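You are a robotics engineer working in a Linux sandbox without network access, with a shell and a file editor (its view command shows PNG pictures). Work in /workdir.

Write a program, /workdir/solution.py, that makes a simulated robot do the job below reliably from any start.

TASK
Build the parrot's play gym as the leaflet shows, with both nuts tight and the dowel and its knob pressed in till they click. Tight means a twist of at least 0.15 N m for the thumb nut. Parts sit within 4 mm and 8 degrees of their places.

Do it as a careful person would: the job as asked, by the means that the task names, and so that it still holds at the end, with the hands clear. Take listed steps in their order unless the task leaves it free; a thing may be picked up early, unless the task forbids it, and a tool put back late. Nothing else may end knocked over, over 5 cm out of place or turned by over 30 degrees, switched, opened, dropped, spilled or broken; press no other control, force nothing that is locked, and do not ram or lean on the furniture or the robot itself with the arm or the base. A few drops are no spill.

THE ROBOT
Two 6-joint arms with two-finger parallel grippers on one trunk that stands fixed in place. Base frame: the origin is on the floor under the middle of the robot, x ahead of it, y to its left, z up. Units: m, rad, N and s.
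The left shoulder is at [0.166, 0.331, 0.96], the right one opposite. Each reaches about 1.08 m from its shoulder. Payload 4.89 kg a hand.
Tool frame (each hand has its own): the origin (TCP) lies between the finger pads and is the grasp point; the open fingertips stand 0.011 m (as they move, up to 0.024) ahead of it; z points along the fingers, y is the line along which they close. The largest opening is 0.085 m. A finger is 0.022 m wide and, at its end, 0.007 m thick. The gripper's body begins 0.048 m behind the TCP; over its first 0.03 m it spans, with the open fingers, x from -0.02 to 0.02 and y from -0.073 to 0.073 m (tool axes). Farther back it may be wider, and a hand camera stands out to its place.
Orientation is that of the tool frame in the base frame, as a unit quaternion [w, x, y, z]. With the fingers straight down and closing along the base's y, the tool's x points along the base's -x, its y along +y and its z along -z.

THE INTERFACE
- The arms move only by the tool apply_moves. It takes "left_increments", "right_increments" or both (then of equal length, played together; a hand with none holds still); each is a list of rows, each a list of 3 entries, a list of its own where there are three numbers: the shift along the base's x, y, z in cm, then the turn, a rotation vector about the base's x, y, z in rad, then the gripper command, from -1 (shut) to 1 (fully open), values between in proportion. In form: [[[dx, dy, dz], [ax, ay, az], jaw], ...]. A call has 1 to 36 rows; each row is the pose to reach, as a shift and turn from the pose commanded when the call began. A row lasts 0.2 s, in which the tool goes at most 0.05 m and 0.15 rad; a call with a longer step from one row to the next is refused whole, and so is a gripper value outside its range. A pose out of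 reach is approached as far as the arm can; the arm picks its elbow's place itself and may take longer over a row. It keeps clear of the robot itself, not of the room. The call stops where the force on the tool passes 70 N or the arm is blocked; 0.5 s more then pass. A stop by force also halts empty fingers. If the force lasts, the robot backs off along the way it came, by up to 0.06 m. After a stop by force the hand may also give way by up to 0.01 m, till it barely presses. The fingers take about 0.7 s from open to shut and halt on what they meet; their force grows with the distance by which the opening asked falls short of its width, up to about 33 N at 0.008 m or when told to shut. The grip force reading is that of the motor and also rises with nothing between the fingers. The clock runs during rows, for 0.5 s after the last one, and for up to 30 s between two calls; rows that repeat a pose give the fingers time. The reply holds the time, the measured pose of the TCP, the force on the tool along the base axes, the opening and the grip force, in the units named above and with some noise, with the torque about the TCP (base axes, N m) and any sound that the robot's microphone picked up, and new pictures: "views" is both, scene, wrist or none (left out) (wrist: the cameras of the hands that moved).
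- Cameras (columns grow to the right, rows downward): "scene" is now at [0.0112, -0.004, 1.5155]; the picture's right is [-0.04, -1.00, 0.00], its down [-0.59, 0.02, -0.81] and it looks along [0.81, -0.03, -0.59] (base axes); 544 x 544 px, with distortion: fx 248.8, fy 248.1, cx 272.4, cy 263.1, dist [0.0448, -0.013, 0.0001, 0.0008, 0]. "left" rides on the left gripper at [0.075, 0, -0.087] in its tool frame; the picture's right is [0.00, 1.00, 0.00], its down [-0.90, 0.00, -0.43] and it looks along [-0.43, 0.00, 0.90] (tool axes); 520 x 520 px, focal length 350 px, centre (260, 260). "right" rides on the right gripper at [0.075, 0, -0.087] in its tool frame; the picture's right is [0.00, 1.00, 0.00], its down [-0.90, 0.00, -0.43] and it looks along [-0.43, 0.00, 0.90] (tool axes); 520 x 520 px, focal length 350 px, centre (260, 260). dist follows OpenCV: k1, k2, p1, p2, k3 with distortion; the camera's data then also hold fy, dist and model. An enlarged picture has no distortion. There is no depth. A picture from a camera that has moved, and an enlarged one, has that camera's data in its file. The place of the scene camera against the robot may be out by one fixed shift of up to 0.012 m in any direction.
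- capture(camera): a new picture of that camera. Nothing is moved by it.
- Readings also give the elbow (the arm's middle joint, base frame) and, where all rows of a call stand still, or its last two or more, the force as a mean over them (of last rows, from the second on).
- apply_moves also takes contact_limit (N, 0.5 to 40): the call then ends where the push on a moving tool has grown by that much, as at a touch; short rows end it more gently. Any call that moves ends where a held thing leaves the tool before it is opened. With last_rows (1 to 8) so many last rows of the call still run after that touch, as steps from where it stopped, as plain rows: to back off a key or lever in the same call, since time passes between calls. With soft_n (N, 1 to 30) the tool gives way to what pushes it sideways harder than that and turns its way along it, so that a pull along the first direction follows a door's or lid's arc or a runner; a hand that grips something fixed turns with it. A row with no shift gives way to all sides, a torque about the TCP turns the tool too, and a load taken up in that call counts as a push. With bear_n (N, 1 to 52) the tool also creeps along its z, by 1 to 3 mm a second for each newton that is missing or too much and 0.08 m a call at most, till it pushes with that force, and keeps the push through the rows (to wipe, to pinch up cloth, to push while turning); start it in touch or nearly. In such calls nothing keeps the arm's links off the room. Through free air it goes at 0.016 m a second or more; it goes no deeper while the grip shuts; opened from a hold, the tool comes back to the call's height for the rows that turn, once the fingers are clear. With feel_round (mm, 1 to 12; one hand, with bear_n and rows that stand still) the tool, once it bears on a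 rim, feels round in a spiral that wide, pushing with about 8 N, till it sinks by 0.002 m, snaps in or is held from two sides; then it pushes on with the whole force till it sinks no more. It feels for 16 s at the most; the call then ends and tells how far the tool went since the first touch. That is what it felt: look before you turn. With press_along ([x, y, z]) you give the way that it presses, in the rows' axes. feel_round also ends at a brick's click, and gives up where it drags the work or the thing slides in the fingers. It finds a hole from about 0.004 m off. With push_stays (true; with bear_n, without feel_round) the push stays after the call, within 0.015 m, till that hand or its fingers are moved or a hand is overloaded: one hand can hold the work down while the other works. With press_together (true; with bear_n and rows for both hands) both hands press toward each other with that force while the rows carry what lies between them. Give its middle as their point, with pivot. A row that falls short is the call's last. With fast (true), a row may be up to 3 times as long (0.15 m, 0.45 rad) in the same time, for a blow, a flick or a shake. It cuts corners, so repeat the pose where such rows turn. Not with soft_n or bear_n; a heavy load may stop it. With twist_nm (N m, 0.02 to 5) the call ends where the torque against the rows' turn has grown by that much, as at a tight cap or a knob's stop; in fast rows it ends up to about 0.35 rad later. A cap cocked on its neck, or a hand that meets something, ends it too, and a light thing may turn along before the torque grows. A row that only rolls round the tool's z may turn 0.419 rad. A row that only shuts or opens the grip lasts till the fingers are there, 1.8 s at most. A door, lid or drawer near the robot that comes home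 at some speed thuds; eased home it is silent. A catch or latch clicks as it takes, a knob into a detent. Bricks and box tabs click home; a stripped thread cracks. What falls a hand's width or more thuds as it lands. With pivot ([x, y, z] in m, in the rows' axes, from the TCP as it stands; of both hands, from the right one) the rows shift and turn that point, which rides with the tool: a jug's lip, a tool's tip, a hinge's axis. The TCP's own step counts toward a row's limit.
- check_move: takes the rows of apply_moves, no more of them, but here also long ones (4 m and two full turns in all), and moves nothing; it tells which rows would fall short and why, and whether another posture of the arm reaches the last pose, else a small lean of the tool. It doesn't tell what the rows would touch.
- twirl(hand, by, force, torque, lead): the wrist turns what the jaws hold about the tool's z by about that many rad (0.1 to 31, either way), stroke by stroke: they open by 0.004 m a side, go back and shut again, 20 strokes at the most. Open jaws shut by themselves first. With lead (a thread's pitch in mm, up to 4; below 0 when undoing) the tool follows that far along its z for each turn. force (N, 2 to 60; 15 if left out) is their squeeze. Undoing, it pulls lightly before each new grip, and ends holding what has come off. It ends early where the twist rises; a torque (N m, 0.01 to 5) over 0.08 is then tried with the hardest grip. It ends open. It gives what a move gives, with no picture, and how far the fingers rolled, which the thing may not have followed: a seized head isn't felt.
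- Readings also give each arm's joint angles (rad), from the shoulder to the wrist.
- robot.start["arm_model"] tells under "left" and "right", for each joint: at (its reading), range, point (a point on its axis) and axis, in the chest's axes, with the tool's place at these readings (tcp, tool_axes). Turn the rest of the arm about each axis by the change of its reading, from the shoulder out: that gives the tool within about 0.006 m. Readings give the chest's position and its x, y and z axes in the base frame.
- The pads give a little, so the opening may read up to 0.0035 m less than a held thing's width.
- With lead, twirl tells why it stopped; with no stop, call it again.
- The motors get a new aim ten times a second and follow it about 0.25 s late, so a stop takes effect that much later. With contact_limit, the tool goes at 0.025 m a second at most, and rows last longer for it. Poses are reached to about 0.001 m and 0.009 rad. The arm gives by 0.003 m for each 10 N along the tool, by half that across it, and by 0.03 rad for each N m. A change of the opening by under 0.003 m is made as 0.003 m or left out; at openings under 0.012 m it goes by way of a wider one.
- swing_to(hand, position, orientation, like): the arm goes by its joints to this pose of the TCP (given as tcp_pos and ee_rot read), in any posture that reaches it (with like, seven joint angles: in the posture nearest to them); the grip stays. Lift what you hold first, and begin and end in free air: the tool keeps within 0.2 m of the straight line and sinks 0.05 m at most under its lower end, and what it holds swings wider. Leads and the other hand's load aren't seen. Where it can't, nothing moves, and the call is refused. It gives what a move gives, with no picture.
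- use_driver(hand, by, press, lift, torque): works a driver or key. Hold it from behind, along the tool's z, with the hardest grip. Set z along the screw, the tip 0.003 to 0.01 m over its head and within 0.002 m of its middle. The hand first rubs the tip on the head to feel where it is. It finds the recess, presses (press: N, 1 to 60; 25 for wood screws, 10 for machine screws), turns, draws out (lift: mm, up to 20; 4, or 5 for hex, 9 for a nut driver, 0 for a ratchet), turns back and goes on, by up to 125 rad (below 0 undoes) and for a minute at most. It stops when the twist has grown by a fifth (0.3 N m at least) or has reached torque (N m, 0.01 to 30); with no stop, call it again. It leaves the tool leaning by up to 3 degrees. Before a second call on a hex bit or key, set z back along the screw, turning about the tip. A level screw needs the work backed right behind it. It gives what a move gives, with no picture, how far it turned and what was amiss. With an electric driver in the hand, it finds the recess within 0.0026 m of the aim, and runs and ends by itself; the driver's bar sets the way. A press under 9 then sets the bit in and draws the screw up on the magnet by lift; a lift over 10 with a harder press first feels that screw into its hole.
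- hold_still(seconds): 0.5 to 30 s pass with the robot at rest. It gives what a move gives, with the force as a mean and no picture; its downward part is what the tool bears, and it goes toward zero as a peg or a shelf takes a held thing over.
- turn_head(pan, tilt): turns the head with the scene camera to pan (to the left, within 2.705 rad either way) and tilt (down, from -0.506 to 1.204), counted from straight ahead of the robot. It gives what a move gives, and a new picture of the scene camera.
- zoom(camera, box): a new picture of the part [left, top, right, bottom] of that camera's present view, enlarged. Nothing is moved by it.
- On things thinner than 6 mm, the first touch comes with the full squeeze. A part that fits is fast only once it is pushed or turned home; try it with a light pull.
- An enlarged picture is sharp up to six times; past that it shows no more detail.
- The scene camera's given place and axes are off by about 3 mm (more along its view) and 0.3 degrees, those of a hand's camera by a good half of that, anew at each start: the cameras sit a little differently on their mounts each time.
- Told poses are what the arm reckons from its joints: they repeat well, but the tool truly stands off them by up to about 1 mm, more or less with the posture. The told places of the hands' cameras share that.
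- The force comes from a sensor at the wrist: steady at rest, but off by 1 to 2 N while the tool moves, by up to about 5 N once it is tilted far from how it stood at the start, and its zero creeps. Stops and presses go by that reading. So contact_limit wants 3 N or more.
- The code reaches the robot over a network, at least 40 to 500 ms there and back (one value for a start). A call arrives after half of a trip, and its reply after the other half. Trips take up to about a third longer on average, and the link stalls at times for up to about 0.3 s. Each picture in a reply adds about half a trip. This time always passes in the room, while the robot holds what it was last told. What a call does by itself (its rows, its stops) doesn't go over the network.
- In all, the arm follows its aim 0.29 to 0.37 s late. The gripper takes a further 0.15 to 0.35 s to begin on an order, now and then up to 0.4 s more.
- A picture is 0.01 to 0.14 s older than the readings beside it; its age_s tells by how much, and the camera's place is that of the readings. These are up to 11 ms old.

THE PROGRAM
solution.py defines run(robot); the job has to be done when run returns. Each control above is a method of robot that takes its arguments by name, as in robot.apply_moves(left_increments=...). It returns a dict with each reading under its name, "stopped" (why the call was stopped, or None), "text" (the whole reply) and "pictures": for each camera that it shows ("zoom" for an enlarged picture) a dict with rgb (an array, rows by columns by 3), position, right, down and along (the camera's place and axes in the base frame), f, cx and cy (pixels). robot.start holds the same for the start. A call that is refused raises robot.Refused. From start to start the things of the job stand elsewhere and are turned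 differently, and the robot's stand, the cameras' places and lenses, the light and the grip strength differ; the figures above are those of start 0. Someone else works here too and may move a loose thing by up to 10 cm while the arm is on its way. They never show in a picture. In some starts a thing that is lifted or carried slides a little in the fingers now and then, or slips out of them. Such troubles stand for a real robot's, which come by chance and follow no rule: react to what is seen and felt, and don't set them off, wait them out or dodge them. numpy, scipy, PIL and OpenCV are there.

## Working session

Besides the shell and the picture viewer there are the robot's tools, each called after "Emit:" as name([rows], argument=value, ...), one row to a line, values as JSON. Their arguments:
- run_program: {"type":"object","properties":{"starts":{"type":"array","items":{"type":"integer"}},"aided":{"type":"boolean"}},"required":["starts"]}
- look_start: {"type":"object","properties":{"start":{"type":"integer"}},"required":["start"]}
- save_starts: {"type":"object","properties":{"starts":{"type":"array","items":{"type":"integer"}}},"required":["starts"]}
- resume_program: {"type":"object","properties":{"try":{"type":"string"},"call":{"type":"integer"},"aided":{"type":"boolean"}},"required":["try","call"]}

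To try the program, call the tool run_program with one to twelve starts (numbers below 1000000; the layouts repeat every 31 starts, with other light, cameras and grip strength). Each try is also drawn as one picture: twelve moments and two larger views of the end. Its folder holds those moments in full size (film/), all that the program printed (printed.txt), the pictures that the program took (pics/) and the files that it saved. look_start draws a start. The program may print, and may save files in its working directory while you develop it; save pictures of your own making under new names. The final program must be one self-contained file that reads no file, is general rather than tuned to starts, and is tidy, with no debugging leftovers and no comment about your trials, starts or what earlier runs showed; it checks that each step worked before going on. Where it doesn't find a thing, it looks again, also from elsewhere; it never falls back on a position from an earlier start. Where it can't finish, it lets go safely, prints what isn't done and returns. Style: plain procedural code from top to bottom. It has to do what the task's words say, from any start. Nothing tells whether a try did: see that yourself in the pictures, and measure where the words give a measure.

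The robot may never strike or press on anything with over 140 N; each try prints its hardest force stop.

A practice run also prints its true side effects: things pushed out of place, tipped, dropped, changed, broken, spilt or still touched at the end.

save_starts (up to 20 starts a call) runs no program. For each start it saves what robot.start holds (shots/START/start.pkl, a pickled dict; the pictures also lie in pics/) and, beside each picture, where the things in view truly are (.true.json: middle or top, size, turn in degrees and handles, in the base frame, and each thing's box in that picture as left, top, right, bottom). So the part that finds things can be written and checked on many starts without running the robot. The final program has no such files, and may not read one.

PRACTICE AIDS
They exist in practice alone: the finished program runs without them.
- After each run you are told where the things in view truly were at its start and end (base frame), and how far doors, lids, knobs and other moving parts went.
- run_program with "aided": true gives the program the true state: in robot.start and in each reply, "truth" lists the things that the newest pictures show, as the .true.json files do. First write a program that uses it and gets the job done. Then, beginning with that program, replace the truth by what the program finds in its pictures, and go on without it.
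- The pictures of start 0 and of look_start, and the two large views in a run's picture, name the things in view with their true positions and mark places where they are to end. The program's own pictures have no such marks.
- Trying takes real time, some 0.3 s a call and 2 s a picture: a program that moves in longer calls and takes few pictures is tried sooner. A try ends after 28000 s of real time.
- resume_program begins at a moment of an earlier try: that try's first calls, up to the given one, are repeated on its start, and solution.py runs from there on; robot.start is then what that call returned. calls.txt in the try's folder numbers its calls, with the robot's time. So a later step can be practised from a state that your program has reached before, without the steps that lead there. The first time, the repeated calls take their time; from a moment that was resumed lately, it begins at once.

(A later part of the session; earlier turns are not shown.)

```bash
cd /workdir; cat src/90_job.py; cat src/00_head.py
```

```text
# ---------------------------------------------------------------- the job

def fetch(name):
    """Pick the part up with a grip that takes it to its seat, or else bring it nearer to that; True if it is held."""
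    thing = THINGS[name]
    if thing["T"] is None:
        raise Mishap(f"the {name} is nowhere to be seen")
    plan = plan_move(name, solids([name])) or plan_shift(name, source_site(name, solids([name]))) or plan_askew(name)
    if plan:
        if take(name, plan) and not plan["final"]:
            lay_down(name, plan["target"]["T"])
    elif not slide_base(lambda T: -room(thing["shape"], thing["T"], [(shapes()["base"], T, 0.0)], 0.03)):
        if not drag(name):
            for near in THINGS.values():
                if near["T"] is not None and not near["on"] and near["kind"] in KINDS:
                    near["doubt"] = np.linalg.norm((near["T"] - thing["T"])[:3, 3]) < 0.08
            raise Mishap(f"there is no grip for the {name}")
        take_stock()
    return thing["hand"] is not None


def seated(name):
    """Whether the part is in its seat, and wants no more than to be made fast."""
    thing = THINGS[name]
    return (thing["on"] == "base" and short_of_seat(name) < thing["stop"] + 0.0028
            and (thing["stop"] > 0 or np.linalg.norm(turn_between(thing["T"], seat_pose(name))) < np.radians(6)))


def check_seat(name):
    """Make sure that the part is at home: by its click if it has one, else by looking."""
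    thing = THINGS[name]
    if thing["kind"] in ("dowel", "knob") and thing["fast"]:
        thing["T"] = seat_pose(name)
        return
    seat = seat_pose(name)
    at_hand = [hand for hand in HANDS if gap_between(tool(hand), PARKED[hand]) > 0.5
               and telling(name, seat, unit((seat - lens(hand)["T"])[:3, 3]))]
    if not (at_hand and inspect(look(at_hand[0]), name)):
        view = look_at(apply(seat, thing["shape"]["skin"]), functools.partial(telling, name, seat))
        if not (view and inspect(view, name)):
            thing["fast"] = False
            raise Mishap(f"the {name} is not at home in its seat")
    if thing["stop"] > 0 and not thing["fast"]:
        raise Mishap(f"the {name} is not fast")


def advance(name, mishaps):
    """Bring the part one stage nearer to being built in; True once it is seen to be."""
    thing = THINGS[name]
    if thing["hand"]:
        seat = seat_site(name)
        plan = choose_grip(seat, seat)
        if not (plan and mishaps % 2) and put_aside(name):
            thing["doubt"] = True
        elif not plan:
            set_down_as_held(name)
        if not thing["hand"]:
            take_stock()
            return False
        regard_as(name, plan)
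    elif not seated(name) and not fetch(name):
        return False
    if thing["hand"]:
        insert(name)
    if thing["hand"] or not thing["fast"]:
        make_fast(name)
    check_seat(name)
    if thing["kind"] in ("dowel", "knob"):
        attempt(true_up, name)
    return True


def fetch_early(name):
    """Bring a loose part nearer now if the parts that go in before it would bar the way to it."""
    thing = THINGS[name]
    for _ in range(6):
        try:
            if thing["hand"] and not put_aside(name):
                set_down_as_held(name)
                take_stock()
            if thing["on"] or thing["T"] is None:
                return
            later = plan_move(name, foreseen(name, meanwhile=False))
            if later and later["cost"] < AWKWARD:
                return
            plan = plan_move(name, solids([name]), straight=False)
            if not later:
                plan = plan or plan_askew(name)
            if not plan or later and plan["cost"] + 2 > later["cost"]:
                return
            if take(name, plan):
                lay_down(name, plan["target"]["T"])
                return
        except Mishap as mishap:
            print(mishap)
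            attempt(take_stock)


def build_in(name):
    """Keep at a part until it is built in; False if mishaps keep that from it."""
    mishaps = 0
    for _ in range(20):
        try:
            if advance(name, mishaps):
                THINGS[name]["done"] = True
                return True
        except Mishap as mishap:
            print(mishap)
            mishaps += 3 if THINGS[name]["sought"] else 1
            if mishaps > 7:
                break
            THINGS[name]["sought"] = False
            attempt(take_stock)
    return False


def draw_base_near():
    if remoteness(THINGS["base"]["T"]) > LONG_REACH:
        slide_base(remoteness)


def build():
    survey()
    attempt(draw_base_near)
    for name in ORDER:
        fetch_early(name)
    for _ in range(len(ORDER) + 8):
        attempt(take_stock, True)
        attempt(draw_base_near)
        undone = [name for name in ORDER if not THINGS[name]["done"]]
        if not undone or not build_in(undone[0]):
            return


def clear_away():
    """Lay down what is still held and take the hands out of the way."""
    for hand in HANDS:
        for lay in (put_aside, set_down_as_held):
            if held_by(hand):
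                attempt(lay, held_by(hand))
        attempt(park, hand)


def attempt(step, *arguments):
    try:
        step(*arguments)
    except Mishap as mishap:
        print(mishap)


def run(robot):
    set_up(robot)
    attempt(build)
    clear_away()
    undone = [name for name in ORDER if not THINGS[name]["done"]]
    print("Not built in: " + ", ".join(undone) if undone else "The play gym is built.")
"""Builds the parrot's play gym as its leaflet shows.

Every part has a shape model that is fitted to the edges in the pictures: to find it, to see how it
sits in the fingers, and to check it once it is built in. Grips and routes are chosen by reach and
by clearance from everything that has been seen.
"""
import functools
import itertools

import cv2
import numpy as np
from scipy.spatial import ConvexHull
from scipy.spatial.transform import Rotation

MM = 0.001
FULL_OPENING = 0.085
FINGER_GAP = 0.009                   # how much wider than a part the fingers open for it
LEAST_ROOM, AMPLE_ROOM = 0.0012, 0.007
HOVER = 0.008                        # how far a part hovers over its first touch while it is lined up
LIFT_OFF = 0.02
SLIDE = 0.02                         # how far a part may have slid down in the fingers unnoticed
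SMALL = 0.05                         # how far a small part reaches from its middle at the most
AWKWARD = 6.0                        # the cost of a grip from which laying the part down first may pay
NUT_TWIST = 0.25                     # N m, well over the 0.15 that counts as tight
HANDS = ("left", "right")
CAMERAS = HANDS + ("scene",)
BOARDS = ("base", "rack")
MAX_STRETCH = 0.806                  # shoulder to wrist; the arm is straight at 0.817
LINK_RADIUS = 0.055
EASY_REACH, LONG_REACH = 0.92, 0.965   # from a shoulder to the farther post
TABLE_GUESS = 0.74                   # the table's height until the hands' cameras have measured it
FOUND = 0.45                         # the likeness from which a thing counts as seen
SURE = 0.65                          # the likeness from which one picture is enough
X, Y, Z = np.eye(3)
MOVES = np.eye(6)                    # shifts along x, y, z, then turns about them
FLAT_MOVES = MOVES[[0, 1, 5]]

JOB = {}                             # the robot, its newest readings and its calibration
THINGS = {}                          # what is known of each thing, by name


class Mishap(Exception):
    """A step went wrong in a way that looking and trying again may mend."""
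```

```bash
cd /workdir; cat dev/tr.sh; grep -n "nut" runs/031_start77/trace.txt | head -40
```

```text
#!/bin/bash
# tr.sh run start [from-pattern] : trace in short
cut -c1-190 runs/$1_start$2/trace.txt | grep -v -e "take True" -e "== checkpoint" -e "sank and bears" | awk -v p="${3:-.}" '$0~p{f=1} f'
43:[113 312s] == checkpoint left nut
44:[113 312s] plan left nut left c4.0 t30 a-49 undr s0.773 -> t30 a15 undr s0.704  grip [-8. -2. 29.] (0s)
45:[115 320s]  sight left nut True d(0.3 0.3 0.0 | 0.0 0.0 0.0) true?
71:[226 648s]  inspect left nut True 0.88 (rival 0.50) d(-0.0 0.1 0.0 | 0.2 0.5 0.0) true?
73:[230 654s] == checkpoint right nut
74:[230 654s] plan right nut right c3.8 t20 a-16 undr s0.568 -> t20 a75 undr s0.794  grip [-1. -5. 30.] (1s)
75:[232 661s]  sight right nut True d(0.4 0.8 0.0 | 0.0 0.0 0.0) true?
82:[324 928s]  inspect right nut True 0.95 (rival 0.35) d(-0.0 -0.0 -0.0 | 0.2 0.4 -0.0) true?
```

```bash
cd /workdir; sed -n 40,85p runs/031_start77/trace.txt | cut -c1-220; cat dev/rec.py
```

```text
[106 303s]  lower short 0.2 dF [0.4 0.5 0.3] stopped
[109 307s]  inspect perch True 0.91 (rival 0.88) d(-0.2 0.3 1.0 | 0.3 0.4 0.3) ERR(-0.6 0.4 -0.4 t0)
[113 312s]  stock
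[113 312s] == checkpoint left nut
[113 312s] plan left nut left c4.0 t30 a-49 undr s0.773 -> t30 a15 undr s0.704  grip [-8. -2. 29.] (0s)
[115 320s]  sight left nut True d(0.3 0.3 0.0 | 0.0 0.0 0.0) true?
[119 329s]  take True F[ 0.9  0.5 -1.1] T[-0.12  0.03 -0.06] o27.2
[122 344s]  in hand 0.88 0.82 d(-0.1 0.0 -0.0 | -0.0 0.0 0.0) true?
[124 347s]  in hand 0.81 0.75 d(-0.1 -0.1 -0.0 | -0.0 0.0 0.0) true?
[125 351s]  lower short 5.9 dF [0.2 0.2 0.3] stopped
[128 358s]   twist drop 0.00
[133 374s]   twist drop 0.05
[138 390s]   twist drop 0.02
[143 404s]   twist drop 0.04
[148 419s]   twist drop 0.05
[153 434s]   twist drop 0.03
[158 449s]   twist drop 0.05
[163 463s]   twist drop 0.03
[168 479s]   twist drop 0.02
[173 494s]   twist drop -0.04
[178 508s]   twist drop -0.01
[183 523s]   twist drop 0.03
[188 538s]   twist drop 0.05
[193 554s]   twist drop 0.08
[198 569s]   twist drop -0.01
[203 584s]   twist drop 0.03
[208 599s]   twist drop 0.01
[213 615s]   twist drop 0.03
[218 631s]   twist drop 0.06
[223 645s]   twist drop 0.29
[223 645s]  tight True after 98 calls F[ 1.4  2.8 -0.4] T[-0.32  0.12 -0.2 ] o36.0 short 0.0
[226 648s]  inspect left nut True 0.88 (rival 0.50) d(-0.0 0.1 0.0 | 0.2 0.5 0.0) true?
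[230 654s]  stock
[230 654s] == checkpoint right nut
[230 654s] plan right nut right c3.8 t20 a-16 undr s0.568 -> t20 a75 undr s0.794  grip [-1. -5. 30.] (1s)
[232 661s]  sight right nut True d(0.4 0.8 0.0 | 0.0 0.0 0.0) true?
[236 670s]  take True F[ 1.6  0.8 -1. ] T[-0.12  0.15 -0.12] o27.6
[239 685s]  in hand 0.90 0.85 d(-0.2 0.5 -0.0 | -0.0 0.0 0.0) true?
[241 689s]  in hand 0.89 0.82 d(-0.3 0.2 -0.1 | -0.0 0.0 0.0) true?
[242 693s]  lower short 5.7 dF [-0.3  0.   0.3] stopped
[321 926s]   twist drop 0.37
[321 926s]  tight True after 79 calls F[ 0.9  0.  -0.7] T[-0.02  0.07 -0.07] o36.4 short 0.0
[324 928s]  inspect right nut True 0.95 (rival 0.35) d(-0.0 -0.0 -0.0 | 0.2 0.4 -0.0) true?
[328 934s]  stock
[328 934s] == checkpoint right ladder side
[328 934s] plan right ladder side left c1.0 t10 a-7 undr s0.676 -> t10 a-0 undr s0.700  grip [ 7.  0. 82.] (4s)
import pickle as _pk, time as _tm, traceback as _tb, os as _os
np.set_printoptions(precision=4, suppress=True, linewidth=170)
class _Rec:
    """Records every call so that a try can be replayed offline."""
    def __init__(self, robot):
        self._r = robot; self.start = robot.start; self.Refused = robot.Refused; self.n = 0
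        self._f = None if type(robot).__name__ == "Replay" else open("log.pkl", "wb")
        self._put(("start", {}, robot.start))
    def _put(self, item):
        if self._f:
            a, k, r = item
            if isinstance(r, dict) and r.get("pictures"):
                r = dict(r, pictures={c: dict(p, rgb=cv2.imencode(".png", p["rgb"])[1].tobytes()) for c, p in r["pictures"].items()})
            _pk.dump((a, k, r), self._f); self._f.flush()
    def __getattr__(self, action):
        def f(**k):
            try:
                r = getattr(self._r, action)(**k)
            except self.Refused as e:
                self._put((action, k, "REFUSED " + str(e))); raise
            self.n += 1
            self._put((action, k, r)); return r
        return f
def _p(T):
    return "None" if T is None else "(%.1f %.1f %.1f y%.1f l%.1f)" % (*(T[:3, 3] * 1000), heading(T), lean(T))
```

```bash
cd /workdir; cat src/10_geometry.py src/20_parts.py src/25_kit.py
```

```text
# ---------------------------------------------------------------- poses and solids

def in_mm(length):
    return int(round(float(length) / MM))


def unit(v):
    v = np.asarray(v, float)
    return v / np.maximum(np.linalg.norm(v, axis=-1, keepdims=True), 1e-12)


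def pose(xyz=(0, 0, 0), turn=(0, 0, 0)):
    """A 4x4 pose from a place and a rotation vector."""
    T = np.eye(4)
    T[:3, :3] = Rotation.from_rotvec(turn).as_matrix()
    T[:3, 3] = xyz
    return T


def frame(x, y, z, origin):
    return np.vstack([np.c_[x, y, z, origin], [0, 0, 0, 1]])


def spin(axis, degrees):
    return pose(turn=np.radians(degrees) * np.asarray(axis, float))


def inverse(T):
    out = np.eye(4)
    out[:3, :3] = T[:3, :3].T
    out[:3, 3] = -T[:3, :3].T @ T[:3, 3]
    return out


def apply(T, points):
    return np.asarray(points, float) @ T[:3, :3].T + T[:3, 3]


def shifted(T, shift):
    return pose(shift) @ T


def turned(T, turn, about):
    """The pose T turned by a rotation vector about a point."""
    return pose(about, turn) @ pose(-np.asarray(about)) @ T


def turn_between(A, B):
    return Rotation.from_matrix(B[:3, :3] @ A[:3, :3].T).as_rotvec()


def heading(T):
    return np.degrees(np.arctan2(T[1, 0], T[0, 0]))


def lean(T):
    return np.degrees(np.arccos(np.clip(T[2, 2], -1, 1)))


def farthest(shape, A, B):
    """How far at most the shape's corners lie apart between two poses."""
    return np.linalg.norm(apply(A, shape["cloud"]) - apply(B, shape["cloud"]), axis=1).max()


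def box(x, y, z):
    return np.array(list(itertools.product(x, y, z)), float)


def lathe(profile, sides=32):
    """Corners of a round solid about z, from (radius, height) pairs."""
    a = np.arange(sides) * 2 * np.pi / sides
    return np.vstack([np.c_[r * np.cos(a), r * np.sin(a), np.full(sides, z)] for r, z in profile])


def rod_y(radius, y):
    return lathe([(radius, y[0]), (radius, y[1])])[:, [0, 2, 1]]


def slab(outline, span, order):
    """Corners of a flat outline drawn out over a span; order maps (a, b, span) to x, y, z."""
    return np.array([(a, b, c) for a, b in outline for c in span], float)[:, order]


def rounded(x, y, z, radius):
    """A box whose edges are rounded, as its core and the radius."""
    return box(*[(lo + radius, hi - radius) for lo, hi in (x, y, z)]), radius


def along(a, b, spacing):
    count = max(1, int(round(np.linalg.norm(b - a) / spacing)))
    return a + (b - a) * ((np.arange(count) + 0.5) / count)[:, None]


def mouth(outline, z, chamfer, up=1):
    """Edge samples of a hole's mouth with this outline (anticlockwise, mm) in a face at height z."""
    rows, top = [], np.array([0, 0, up], float)
    ring = np.c_[outline, np.full(len(outline), z)]
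    for a, b in zip(ring, np.roll(ring, -1, 0)):
        inward = np.cross([0, 0, 1], unit(b - a))
        slope = unit(top + inward)
        for p in along(a, b, 2.5):
            rows.append([*(p - chamfer * top), *unit(b - a), *slope, *slope, 0, 0, -1])
            rows.append([*(p - chamfer * inward), *unit(b - a), *top, *slope, 1, 0, -1])
    return rows


def circle(x, y, radius, sides=24):
    return lathe([(radius / np.cos(np.pi / sides), 0)], sides)[:, :2] + [x, y]


def oblong(x, y, dx, dy):
    return np.array([(x - dx, y - dy), (x + dx, y - dy), (x + dx, y + dy), (x - dx, y + dy)])


def depth_outside(shape, points):
    """For each point and each convex piece: how far the point lies outside (below 0: inside)."""
    return np.maximum.reduceat(points @ shape["planes"][:, :3].T + shape["planes"][:, 3],
                               shape["starts"], axis=1)


def make_shape(pieces, marks=(), spacing=2.5, mesh=5.0):
    """A shape made of convex pieces (corners in mm): its planes, edge samples and skin points."""
    planes, starts, rows, skin, corners = [], [], list(marks), [], []
    for index, piece in enumerate(pieces):
        points, radius = piece if isinstance(piece, tuple) else (piece, 0.0)
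        hull = ConvexHull(points)
        faces = hull.equations
        starts.append(sum(map(len, planes)))
        planes.append(np.unique(faces.round(5), axis=0) - [0, 0, 0, radius])
        corners.append(points + radius * np.sign(points - points.mean(0)))
        for f, triangle in enumerate(hull.simplices):
            a, b, c = corners[-1][triangle]
            steps = int(max(np.linalg.norm([b - a, c - a, c - b], axis=1)) / mesh) + 1
            i, j = np.triu_indices(steps + 1)
            skin.append(a + np.outer(i, b - a) / steps + np.outer(j - i, c - a) / steps)
            for k, g in enumerate(hull.neighbors[f]):
                bend = faces[f, :3] @ faces[g, :3]
                if g > f and bend < 0.99999:
                    a, b = points[np.delete(triangle, k)]
                    rows += [[*p, *unit(b - a), *faces[f, :3], *faces[g, :3], bend > 0.6, radius, index]
                             for p in along(a, b, spacing)]
    rows, skin = np.array(rows, float), np.vstack(skin)
    skin = skin[np.unique(np.round(skin / (0.6 * mesh)), axis=0, return_index=True)[1]]
    shape = dict(planes=np.vstack(planes) * [1, 1, 1, MM], starts=np.array(starts),
                 corners=[c * MM for c in corners])
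    owner = rows[:, 14].astype(int)
    buried = depth_outside(shape, (rows[:, :3] + rows[:, 13:14] * (rows[:, 6:9] + rows[:, 9:12])) * MM) < 0.2 * MM
    buried[np.arange(len(rows)), owner] = False
    rows = rows[~buried.any(1) | (owner < 0)]
    cloud = np.vstack(shape["corners"])
    middle, skin = (cloud.min(0) + cloud.max(0)) / 2, np.vstack([skin * MM, cloud])
    shape.update(points=rows[:, :3] * MM, tangent=rows[:, 3:6], face_a=rows[:, 6:9], face_b=rows[:, 9:12],
                 smooth=rows[:, 12] > 0, radius=rows[:, 13] * MM, owner=rows[:, 14].astype(int),
                 skin=skin, cores=np.array([c.mean(0) for c in shape["corners"]])[depth_outside(shape, skin).argmin(1)],
                 cloud=cloud, middle=middle, low=cloud.min(0), high=cloud.max(0),
                 size=np.linalg.norm(cloud - middle, axis=1).max())
    return shape


def hidden(shape, points, eye, owner=None, grow=0.0):
    """Which points the shape hides from the eye (all in the shape's own frame)."""
    normals = shape["planes"][:, :3]
    height = points @ normals.T + shape["planes"][:, 3] - grow
    rate = (eye - points) @ normals.T
    rate[np.abs(rate) < 1e-12] = 1e-12
    cross = -height / rate
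    enter = np.maximum.reduceat(np.where(rate < 0, cross, 0.0), shape["starts"], axis=1)
    leave = np.minimum.reduceat(np.where(rate > 0, cross, 1.0), shape["starts"], axis=1)
    blocked = np.maximum(enter, 0) < np.minimum(leave, 1)
    if owner is not None:
        blocked[(owner[:, None] == np.arange(blocked.shape[1])) | (owner[:, None] == -1) & (leave < 0.03)] = False
    return blocked.any(1)


# ---------------------------------------------------------------- the kit and the hand (mm)
# A part's frame has z up as it is built in, x towards the back of the gym and y to its left.

POST_HOLES = [(68, 135), (68, -135)]
LADDER_SLOTS = [(-27, 108), (-27, 42)]
STRIP = 0.0535                       # the width (m) of the wood between the two slots
DOWEL_HOLE = (-40, -38)
CUP_HOLES = [(6, -118), (-62, -118)]
CUP_DEPTH = 9
BASE_TOP = 25
NOTCHES = [(-48 + 32 * k, 27 + 26 * k) for k in range(4)]
RACK_PLACES = {"right post": (-35, 68), "left post": (40, 68), "right ladder side": (0, 12),
               "left ladder side": (0, -42), "dowel": (0, -84)}
RACK_TOP = 21


def base_shape():
    arc = np.radians(np.arange(0, 91, 15))
    rim = [(sx * (84 + 16 * np.cos(a)), sy * (144 + 16 * np.sin(a))) for sx in (1, -1) for sy in (1, -1) for a in arc]
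    holes = ([oblong(x, y, 8.15, 8.15) for x, y in POST_HOLES] + [oblong(x, y, 40.25, 6.25) for x, y in LADDER_SLOTS]
             + [circle(*DOWEL_HOLE, 5.15)] + [circle(x, y, 22.5, 48) for x, y in CUP_HOLES])
    return make_shape([slab(rim, (0, BASE_TOP), [0, 1, 2])],
                      [row for hole in holes for row in mouth(hole, BASE_TOP, 1.4)], mesh=8)


def side_shape():
    pieces = [box((-40, 40), (-6, 6), (-12, 0))]
    for x, z in NOTCHES:
        pieces.append(box((x - 16, x + 16), (-6, 6), (0, z)))
        for s in (1, -1):
            tooth = [(x + s * a, z + b) for a, b in ((16, 0), (7.4, 0), (7.4, 11), (9.4, 13), (16, 13))]
            pieces.append(slab(tooth, (-6, 6), [0, 2, 1]))
    return make_shape(pieces)


def bored(piece, height):
    ring = circle(0, 0, 5.5)
    return make_shape([piece], mouth(ring, height, 1.3) + mouth(ring, 0, 1.3, -1), spacing=2)


@functools.lru_cache(maxsize=None)
def shapes():
    ends = (1, -1)
    bolt_holes = [row for s in ends for z, up in ((18, 1), (0, -1))
                  for row in mouth(circle(0, 135 * s, 3.8, 16), z, 0.05, up)]
    return {
        "base": base_shape(),
        "rack": make_shape([box((-75, 75), (-100, 100), (0, RACK_TOP))], mesh=8),
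        "post": make_shape([rounded((-11, 11), (-11, 11), (0, 150), 1.8), box((-8, 8), (-8, 8), (-16, 0)),
                            lathe([(2.9, 150), (2.9, 175), (1.9, 176)], 16)]),
        "perch": make_shape([rod_y(9, (-118, 118)) + [0, 0, 9]]
                            + [box((-12, 12), (118 * s, 152 * s), (0, 18)) for s in ends], bolt_holes),
        "nut": make_shape([lathe([(8, 0), (8, 5)]), lathe([(14, 5), (13.7, 16.8)])],
                          mouth(circle(0, 0, 3.3, 16), 17, 1.3) + mouth(circle(0, 0, 3.3, 16), 0, 1.3, -1), 1.7),
        "side": side_shape(),
        "rung": make_shape([rod_y(7, (-40.5, 40.5))]
                           + [rounded((-9.5, 9.5), sorted((40.5 * s, 56.5 * s)), (-9.5, 9.5), 3) for s in ends],
                           spacing=1.7),
        "dowel": make_shape([lathe([(11, 1), (11, 6.5)]), lathe([(5, 6.5), (5, 117), (3, 119)], 24),
                             lathe([(3.5, -15), (5, -13.5), (5, 1)], 24)],
                            mouth(circle(0, 0, 3)[::-1], 119, 0) + mouth(circle(0, 0, 5)[::-1], 117, 0)),
        "block": bored(box((-15.9, 15.9), (-15.9, 15.9), (0, 18)), 18),
        "hexagon": bored(lathe([(19.8, 0), (19.8, 18)], 6)[:, [1, 0, 2]], 18),
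        "wheel": bored(lathe([(18.2, 0), (19, 0.8), (19, 15.2), (18.2, 16)], 48), 16),
        "knob": make_shape([lathe([(12, 0), (12, 18), (9, 24), (4, 26)])], mouth(circle(0, 0, 5), 0, 1.3, -1), 2),
        "cup": make_shape([lathe([(21.4, 0), (21.9, 0.5), (21.9, 12)], 48), lathe([(21.9, 12), (25, 36)], 48)]),
    }


def reach_of_tips(opening):
    """How far (m) the fingertips stand ahead of the TCP at this opening."""
    return np.sqrt(0.0575 ** 2 - (0.037 - (FULL_OPENING - opening) / 2) ** 2) - 0.033


@functools.lru_cache(maxsize=None)
def hand_shapes(opening_mm, with_camera=True):
    """The two pads, and the rest of the hand with its camera, in the tool frame."""
    y, z = opening_mm / 2, reach_of_tips(opening_mm * MM) / MM
    pads, body = [], []
    for s in (1, -1):
        pads.append(box((-11, 11), (s * y, s * (y + 7)), (z - 37.5, z)))
        body.append(box((-9, 9), (s * (y + 7), s * (y + 13.5)), (z - 40, z - 6)))
        elbow = (60 + 0.17 * opening_mm, -66 - 0.22 * opening_mm)
        lower = slab([(y + 1, z - 38), (y + 14, z - 38), (y + 30, z - 42), (y + 34, z - 50)], (-14, 14), [2, 0, 1])
        upper = slab([(min(y + 1, 7), -78), (y + 1, z - 50), (36, -92), elbow, (elbow[0] - 8, elbow[1] - 8),
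                      (y + 34, z - 50)], (-19.5, 19.5), [2, 0, 1])
        body.append(np.vstack([lower, upper]) * [1, s, 1])
    camera = apply(spin([0, 1, 0], -25.5), box((-14, 14), (-16, 16), (-12, 12))) + [80, 0, -98]
    body += [slab([(-20, -47), (20, -47), (-41, -82), (41, -82), (-37, -101), (37, -101)], (-13, 13), [2, 0, 1]),
             lathe([(38, -100), (38, -150)], 12), box((-55, -30), (-20, 20), (-118, -83)), camera,
             slab([(36, -114), (36, -126), (72, -111), (68, -100)], (-7, 7), [0, 2, 1])]
    return make_shape(pads, spacing=50, mesh=5), make_shape(body if with_camera else body[:-2], spacing=50, mesh=10)


def kind(turns, pinches=(), lying=(), area=600, tinted=0.7, flips=()):
    """What a kind of part has besides its shape.

    turns: how many turns about z leave it the same; flips: the ways of turning it over that do so too;
    pinches: (point, closing axis, width, extra cost); lying: the ways it can rest other than upright, each with the
    turn that repeats it; area: what it covers from above (mm2); tinted: the share of it that shows its colour."""
    return dict(turns=np.array([spin(Z, 360 * k / turns) for k in range(turns)]), pinches=pinches,
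                flips=[np.eye(4), *flips], rests=[(np.eye(4), 0 if turns == ROUND else 360 / turns), *lying],
                area=area, tinted=tinted)


def turned_over(height):
    return [pose(height * MM * Z) @ spin(X, 180)]


def bar_pinches(places, rolls, z, width):
    return [((0, y, z), np.array([np.cos(roll), 0, s * np.sin(roll)]), width, abs(y) / 80 + roll)
            for y in places for roll in np.radians(rolls) for s in ((1, -1) if roll else (1,))]


def pinches_at(heights, closing, width):
    """Pinches across a small part: the first is the best, the others are for when it has fallen awkwardly."""
    return [((0, 0, z), closing, width, 1.5 * (z != heights[0])) for z in heights]


ROUND = 24
ON_SIDE, ON_EDGE, UPSIDE_DOWN = (spin(Y, 90), 360), (spin(Y, 90), 180), (spin(X, 180), 0)
KINDS = {
    "base": kind(1, area=64000),
    "rack": kind(1, area=30000),
    "post": kind(4, [((0, 0, z), Y, 22, z / 300 + 2 * (z < 50)) for z in (12, 35, 60, 80, 100, 120, 138)]
                 + [((0, 0, -9), Y, 16, 4)], [ON_SIDE], 3000),
    "perch": kind(2, bar_pinches((0, -60, 60), (0, 7, 13, 22, 32, 73), 9, 18), [ON_EDGE], 5500, flips=turned_over(18)),
    "nut": kind(ROUND, pinches_at((10, 5, 15), Y, 28), [UPSIDE_DOWN, ON_SIDE], tinted=0.4),
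    "side": kind(1, [((x, 0, z), s * Y, 12, abs(x) / 100) for s in (1, -1)
                     for x, z in ((48, 95), (16, 70), (0, 45), (-16, 43), (32, 80))]
                 + [((48, y, 107), s * X, 32, 3) for s in (1, -1) for y in (3, -3)]
                 + [((-56, y, 20), s * Z, 40, 5) for s in (1, -1) for y in (3, -3)],
                 [(spin(X, 90), 360), (spin(X, -90), 360)], 1500),
    "rung": kind(2, bar_pinches((0,), (0, 7, 13, 22), 0, 14) + [((0, y, 0), X, 19, 4) for y in (49, -49)], area=1800,
                 flips=[spin(Y, 90 * k) for k in (1, 2, 3)]),
    "dowel": kind(ROUND, [((0, 0, z), Y, 10, z / 25) for z in (15, 22, 35, 55, 80, 105)]
                  + [((0, 0, 3.7), Y, 22, 5)], [(spin(Y, 93), 360)], 900),
    "block": kind(4, pinches_at((9, 15), Y, 31.8) + [((0, 0, 9), unit(X + Y), 43.6, 4)], [ON_EDGE], 1000,
                  flips=turned_over(18)),
    "hexagon": kind(6, pinches_at((9, 15), X, 34.3) + [((0, 0, 9), Y, 39.6, 3)], [ON_EDGE], 1000, flips=turned_over(18)),
    "wheel": kind(ROUND, pinches_at((9, 15), Y, 38), [ON_EDGE], 1000, flips=turned_over(16)),
    "knob": kind(ROUND, pinches_at((9, 16), Y, 24), [ON_SIDE], 450),
    "cup": kind(ROUND, [((0, 0, 35), Y, 49.8, 0), ((0, 0, 6), Y, 43.8, 2)], [UPSIDE_DOWN, (spin(Y, 85), 360)], 1900, 0.25),
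}
STOPS = {"nut": 5.5, "dowel": 8, "knob": 1.5}    # how far over its seat a part stops before it is turned or pressed


def leaflet_steps():
    """The parts in the leaflet's order.

    Each has a name, kind, colour, seat over the base's top (mm), the parts that it goes onto,
    and how far (mm) it slides from the first touch to its seat."""
    posts, sides = ("left post", "right post"), ("left ladder side", "right ladder side")
    slot_x, slot_y = np.mean(LADDER_SLOTS, 0)
    stack = (("blue", "block", 6.5), ("orange", "wheel", 24.5), ("purple", "hexagon", 40.5), ("yellow", "wheel", 58.5),
             ("red", "block", 74.5), ("green", "knob", 105))
    return [
        *[(name, "post", "wood", (*hole, 0), (), 16) for name, hole in zip(posts[::-1], POST_HOLES[::-1])],
        ("perch", "perch", "wood", (POST_HOLES[0][0], 0, 150), posts, 26),
        *[(f"{side} nut", "nut", "white", (*hole, 168), (post,), 8) for side, hole, post in zip(HANDS, POST_HOLES, posts)],
        *[(name, "side", "wood", (*slot, 0), (), 12) for name, slot in zip(sides[::-1], LADDER_SLOTS[::-1])],
        *[(f"{colour} rung", "rung", colour, (slot_x + x, slot_y, z + 7), sides, 20)
          for colour, (x, z) in zip(("red", "yellow", "green", "blue"), NOTCHES)],
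        ("dowel", "dowel", "wood", (*DOWEL_HOLE, 0), (), 15),
        *[(f"{colour} {piece}", piece, colour, (*DOWEL_HOLE, z), ("dowel",), 119 - z) for colour, piece, z in stack],
        *[(f"{row} cup", "cup", "steel", (*hole, -CUP_DEPTH), (), CUP_DEPTH)
          for row, hole in zip(("back", "front"), CUP_HOLES)],
    ]


ORDER = [step[0] for step in leaflet_steps()]
```

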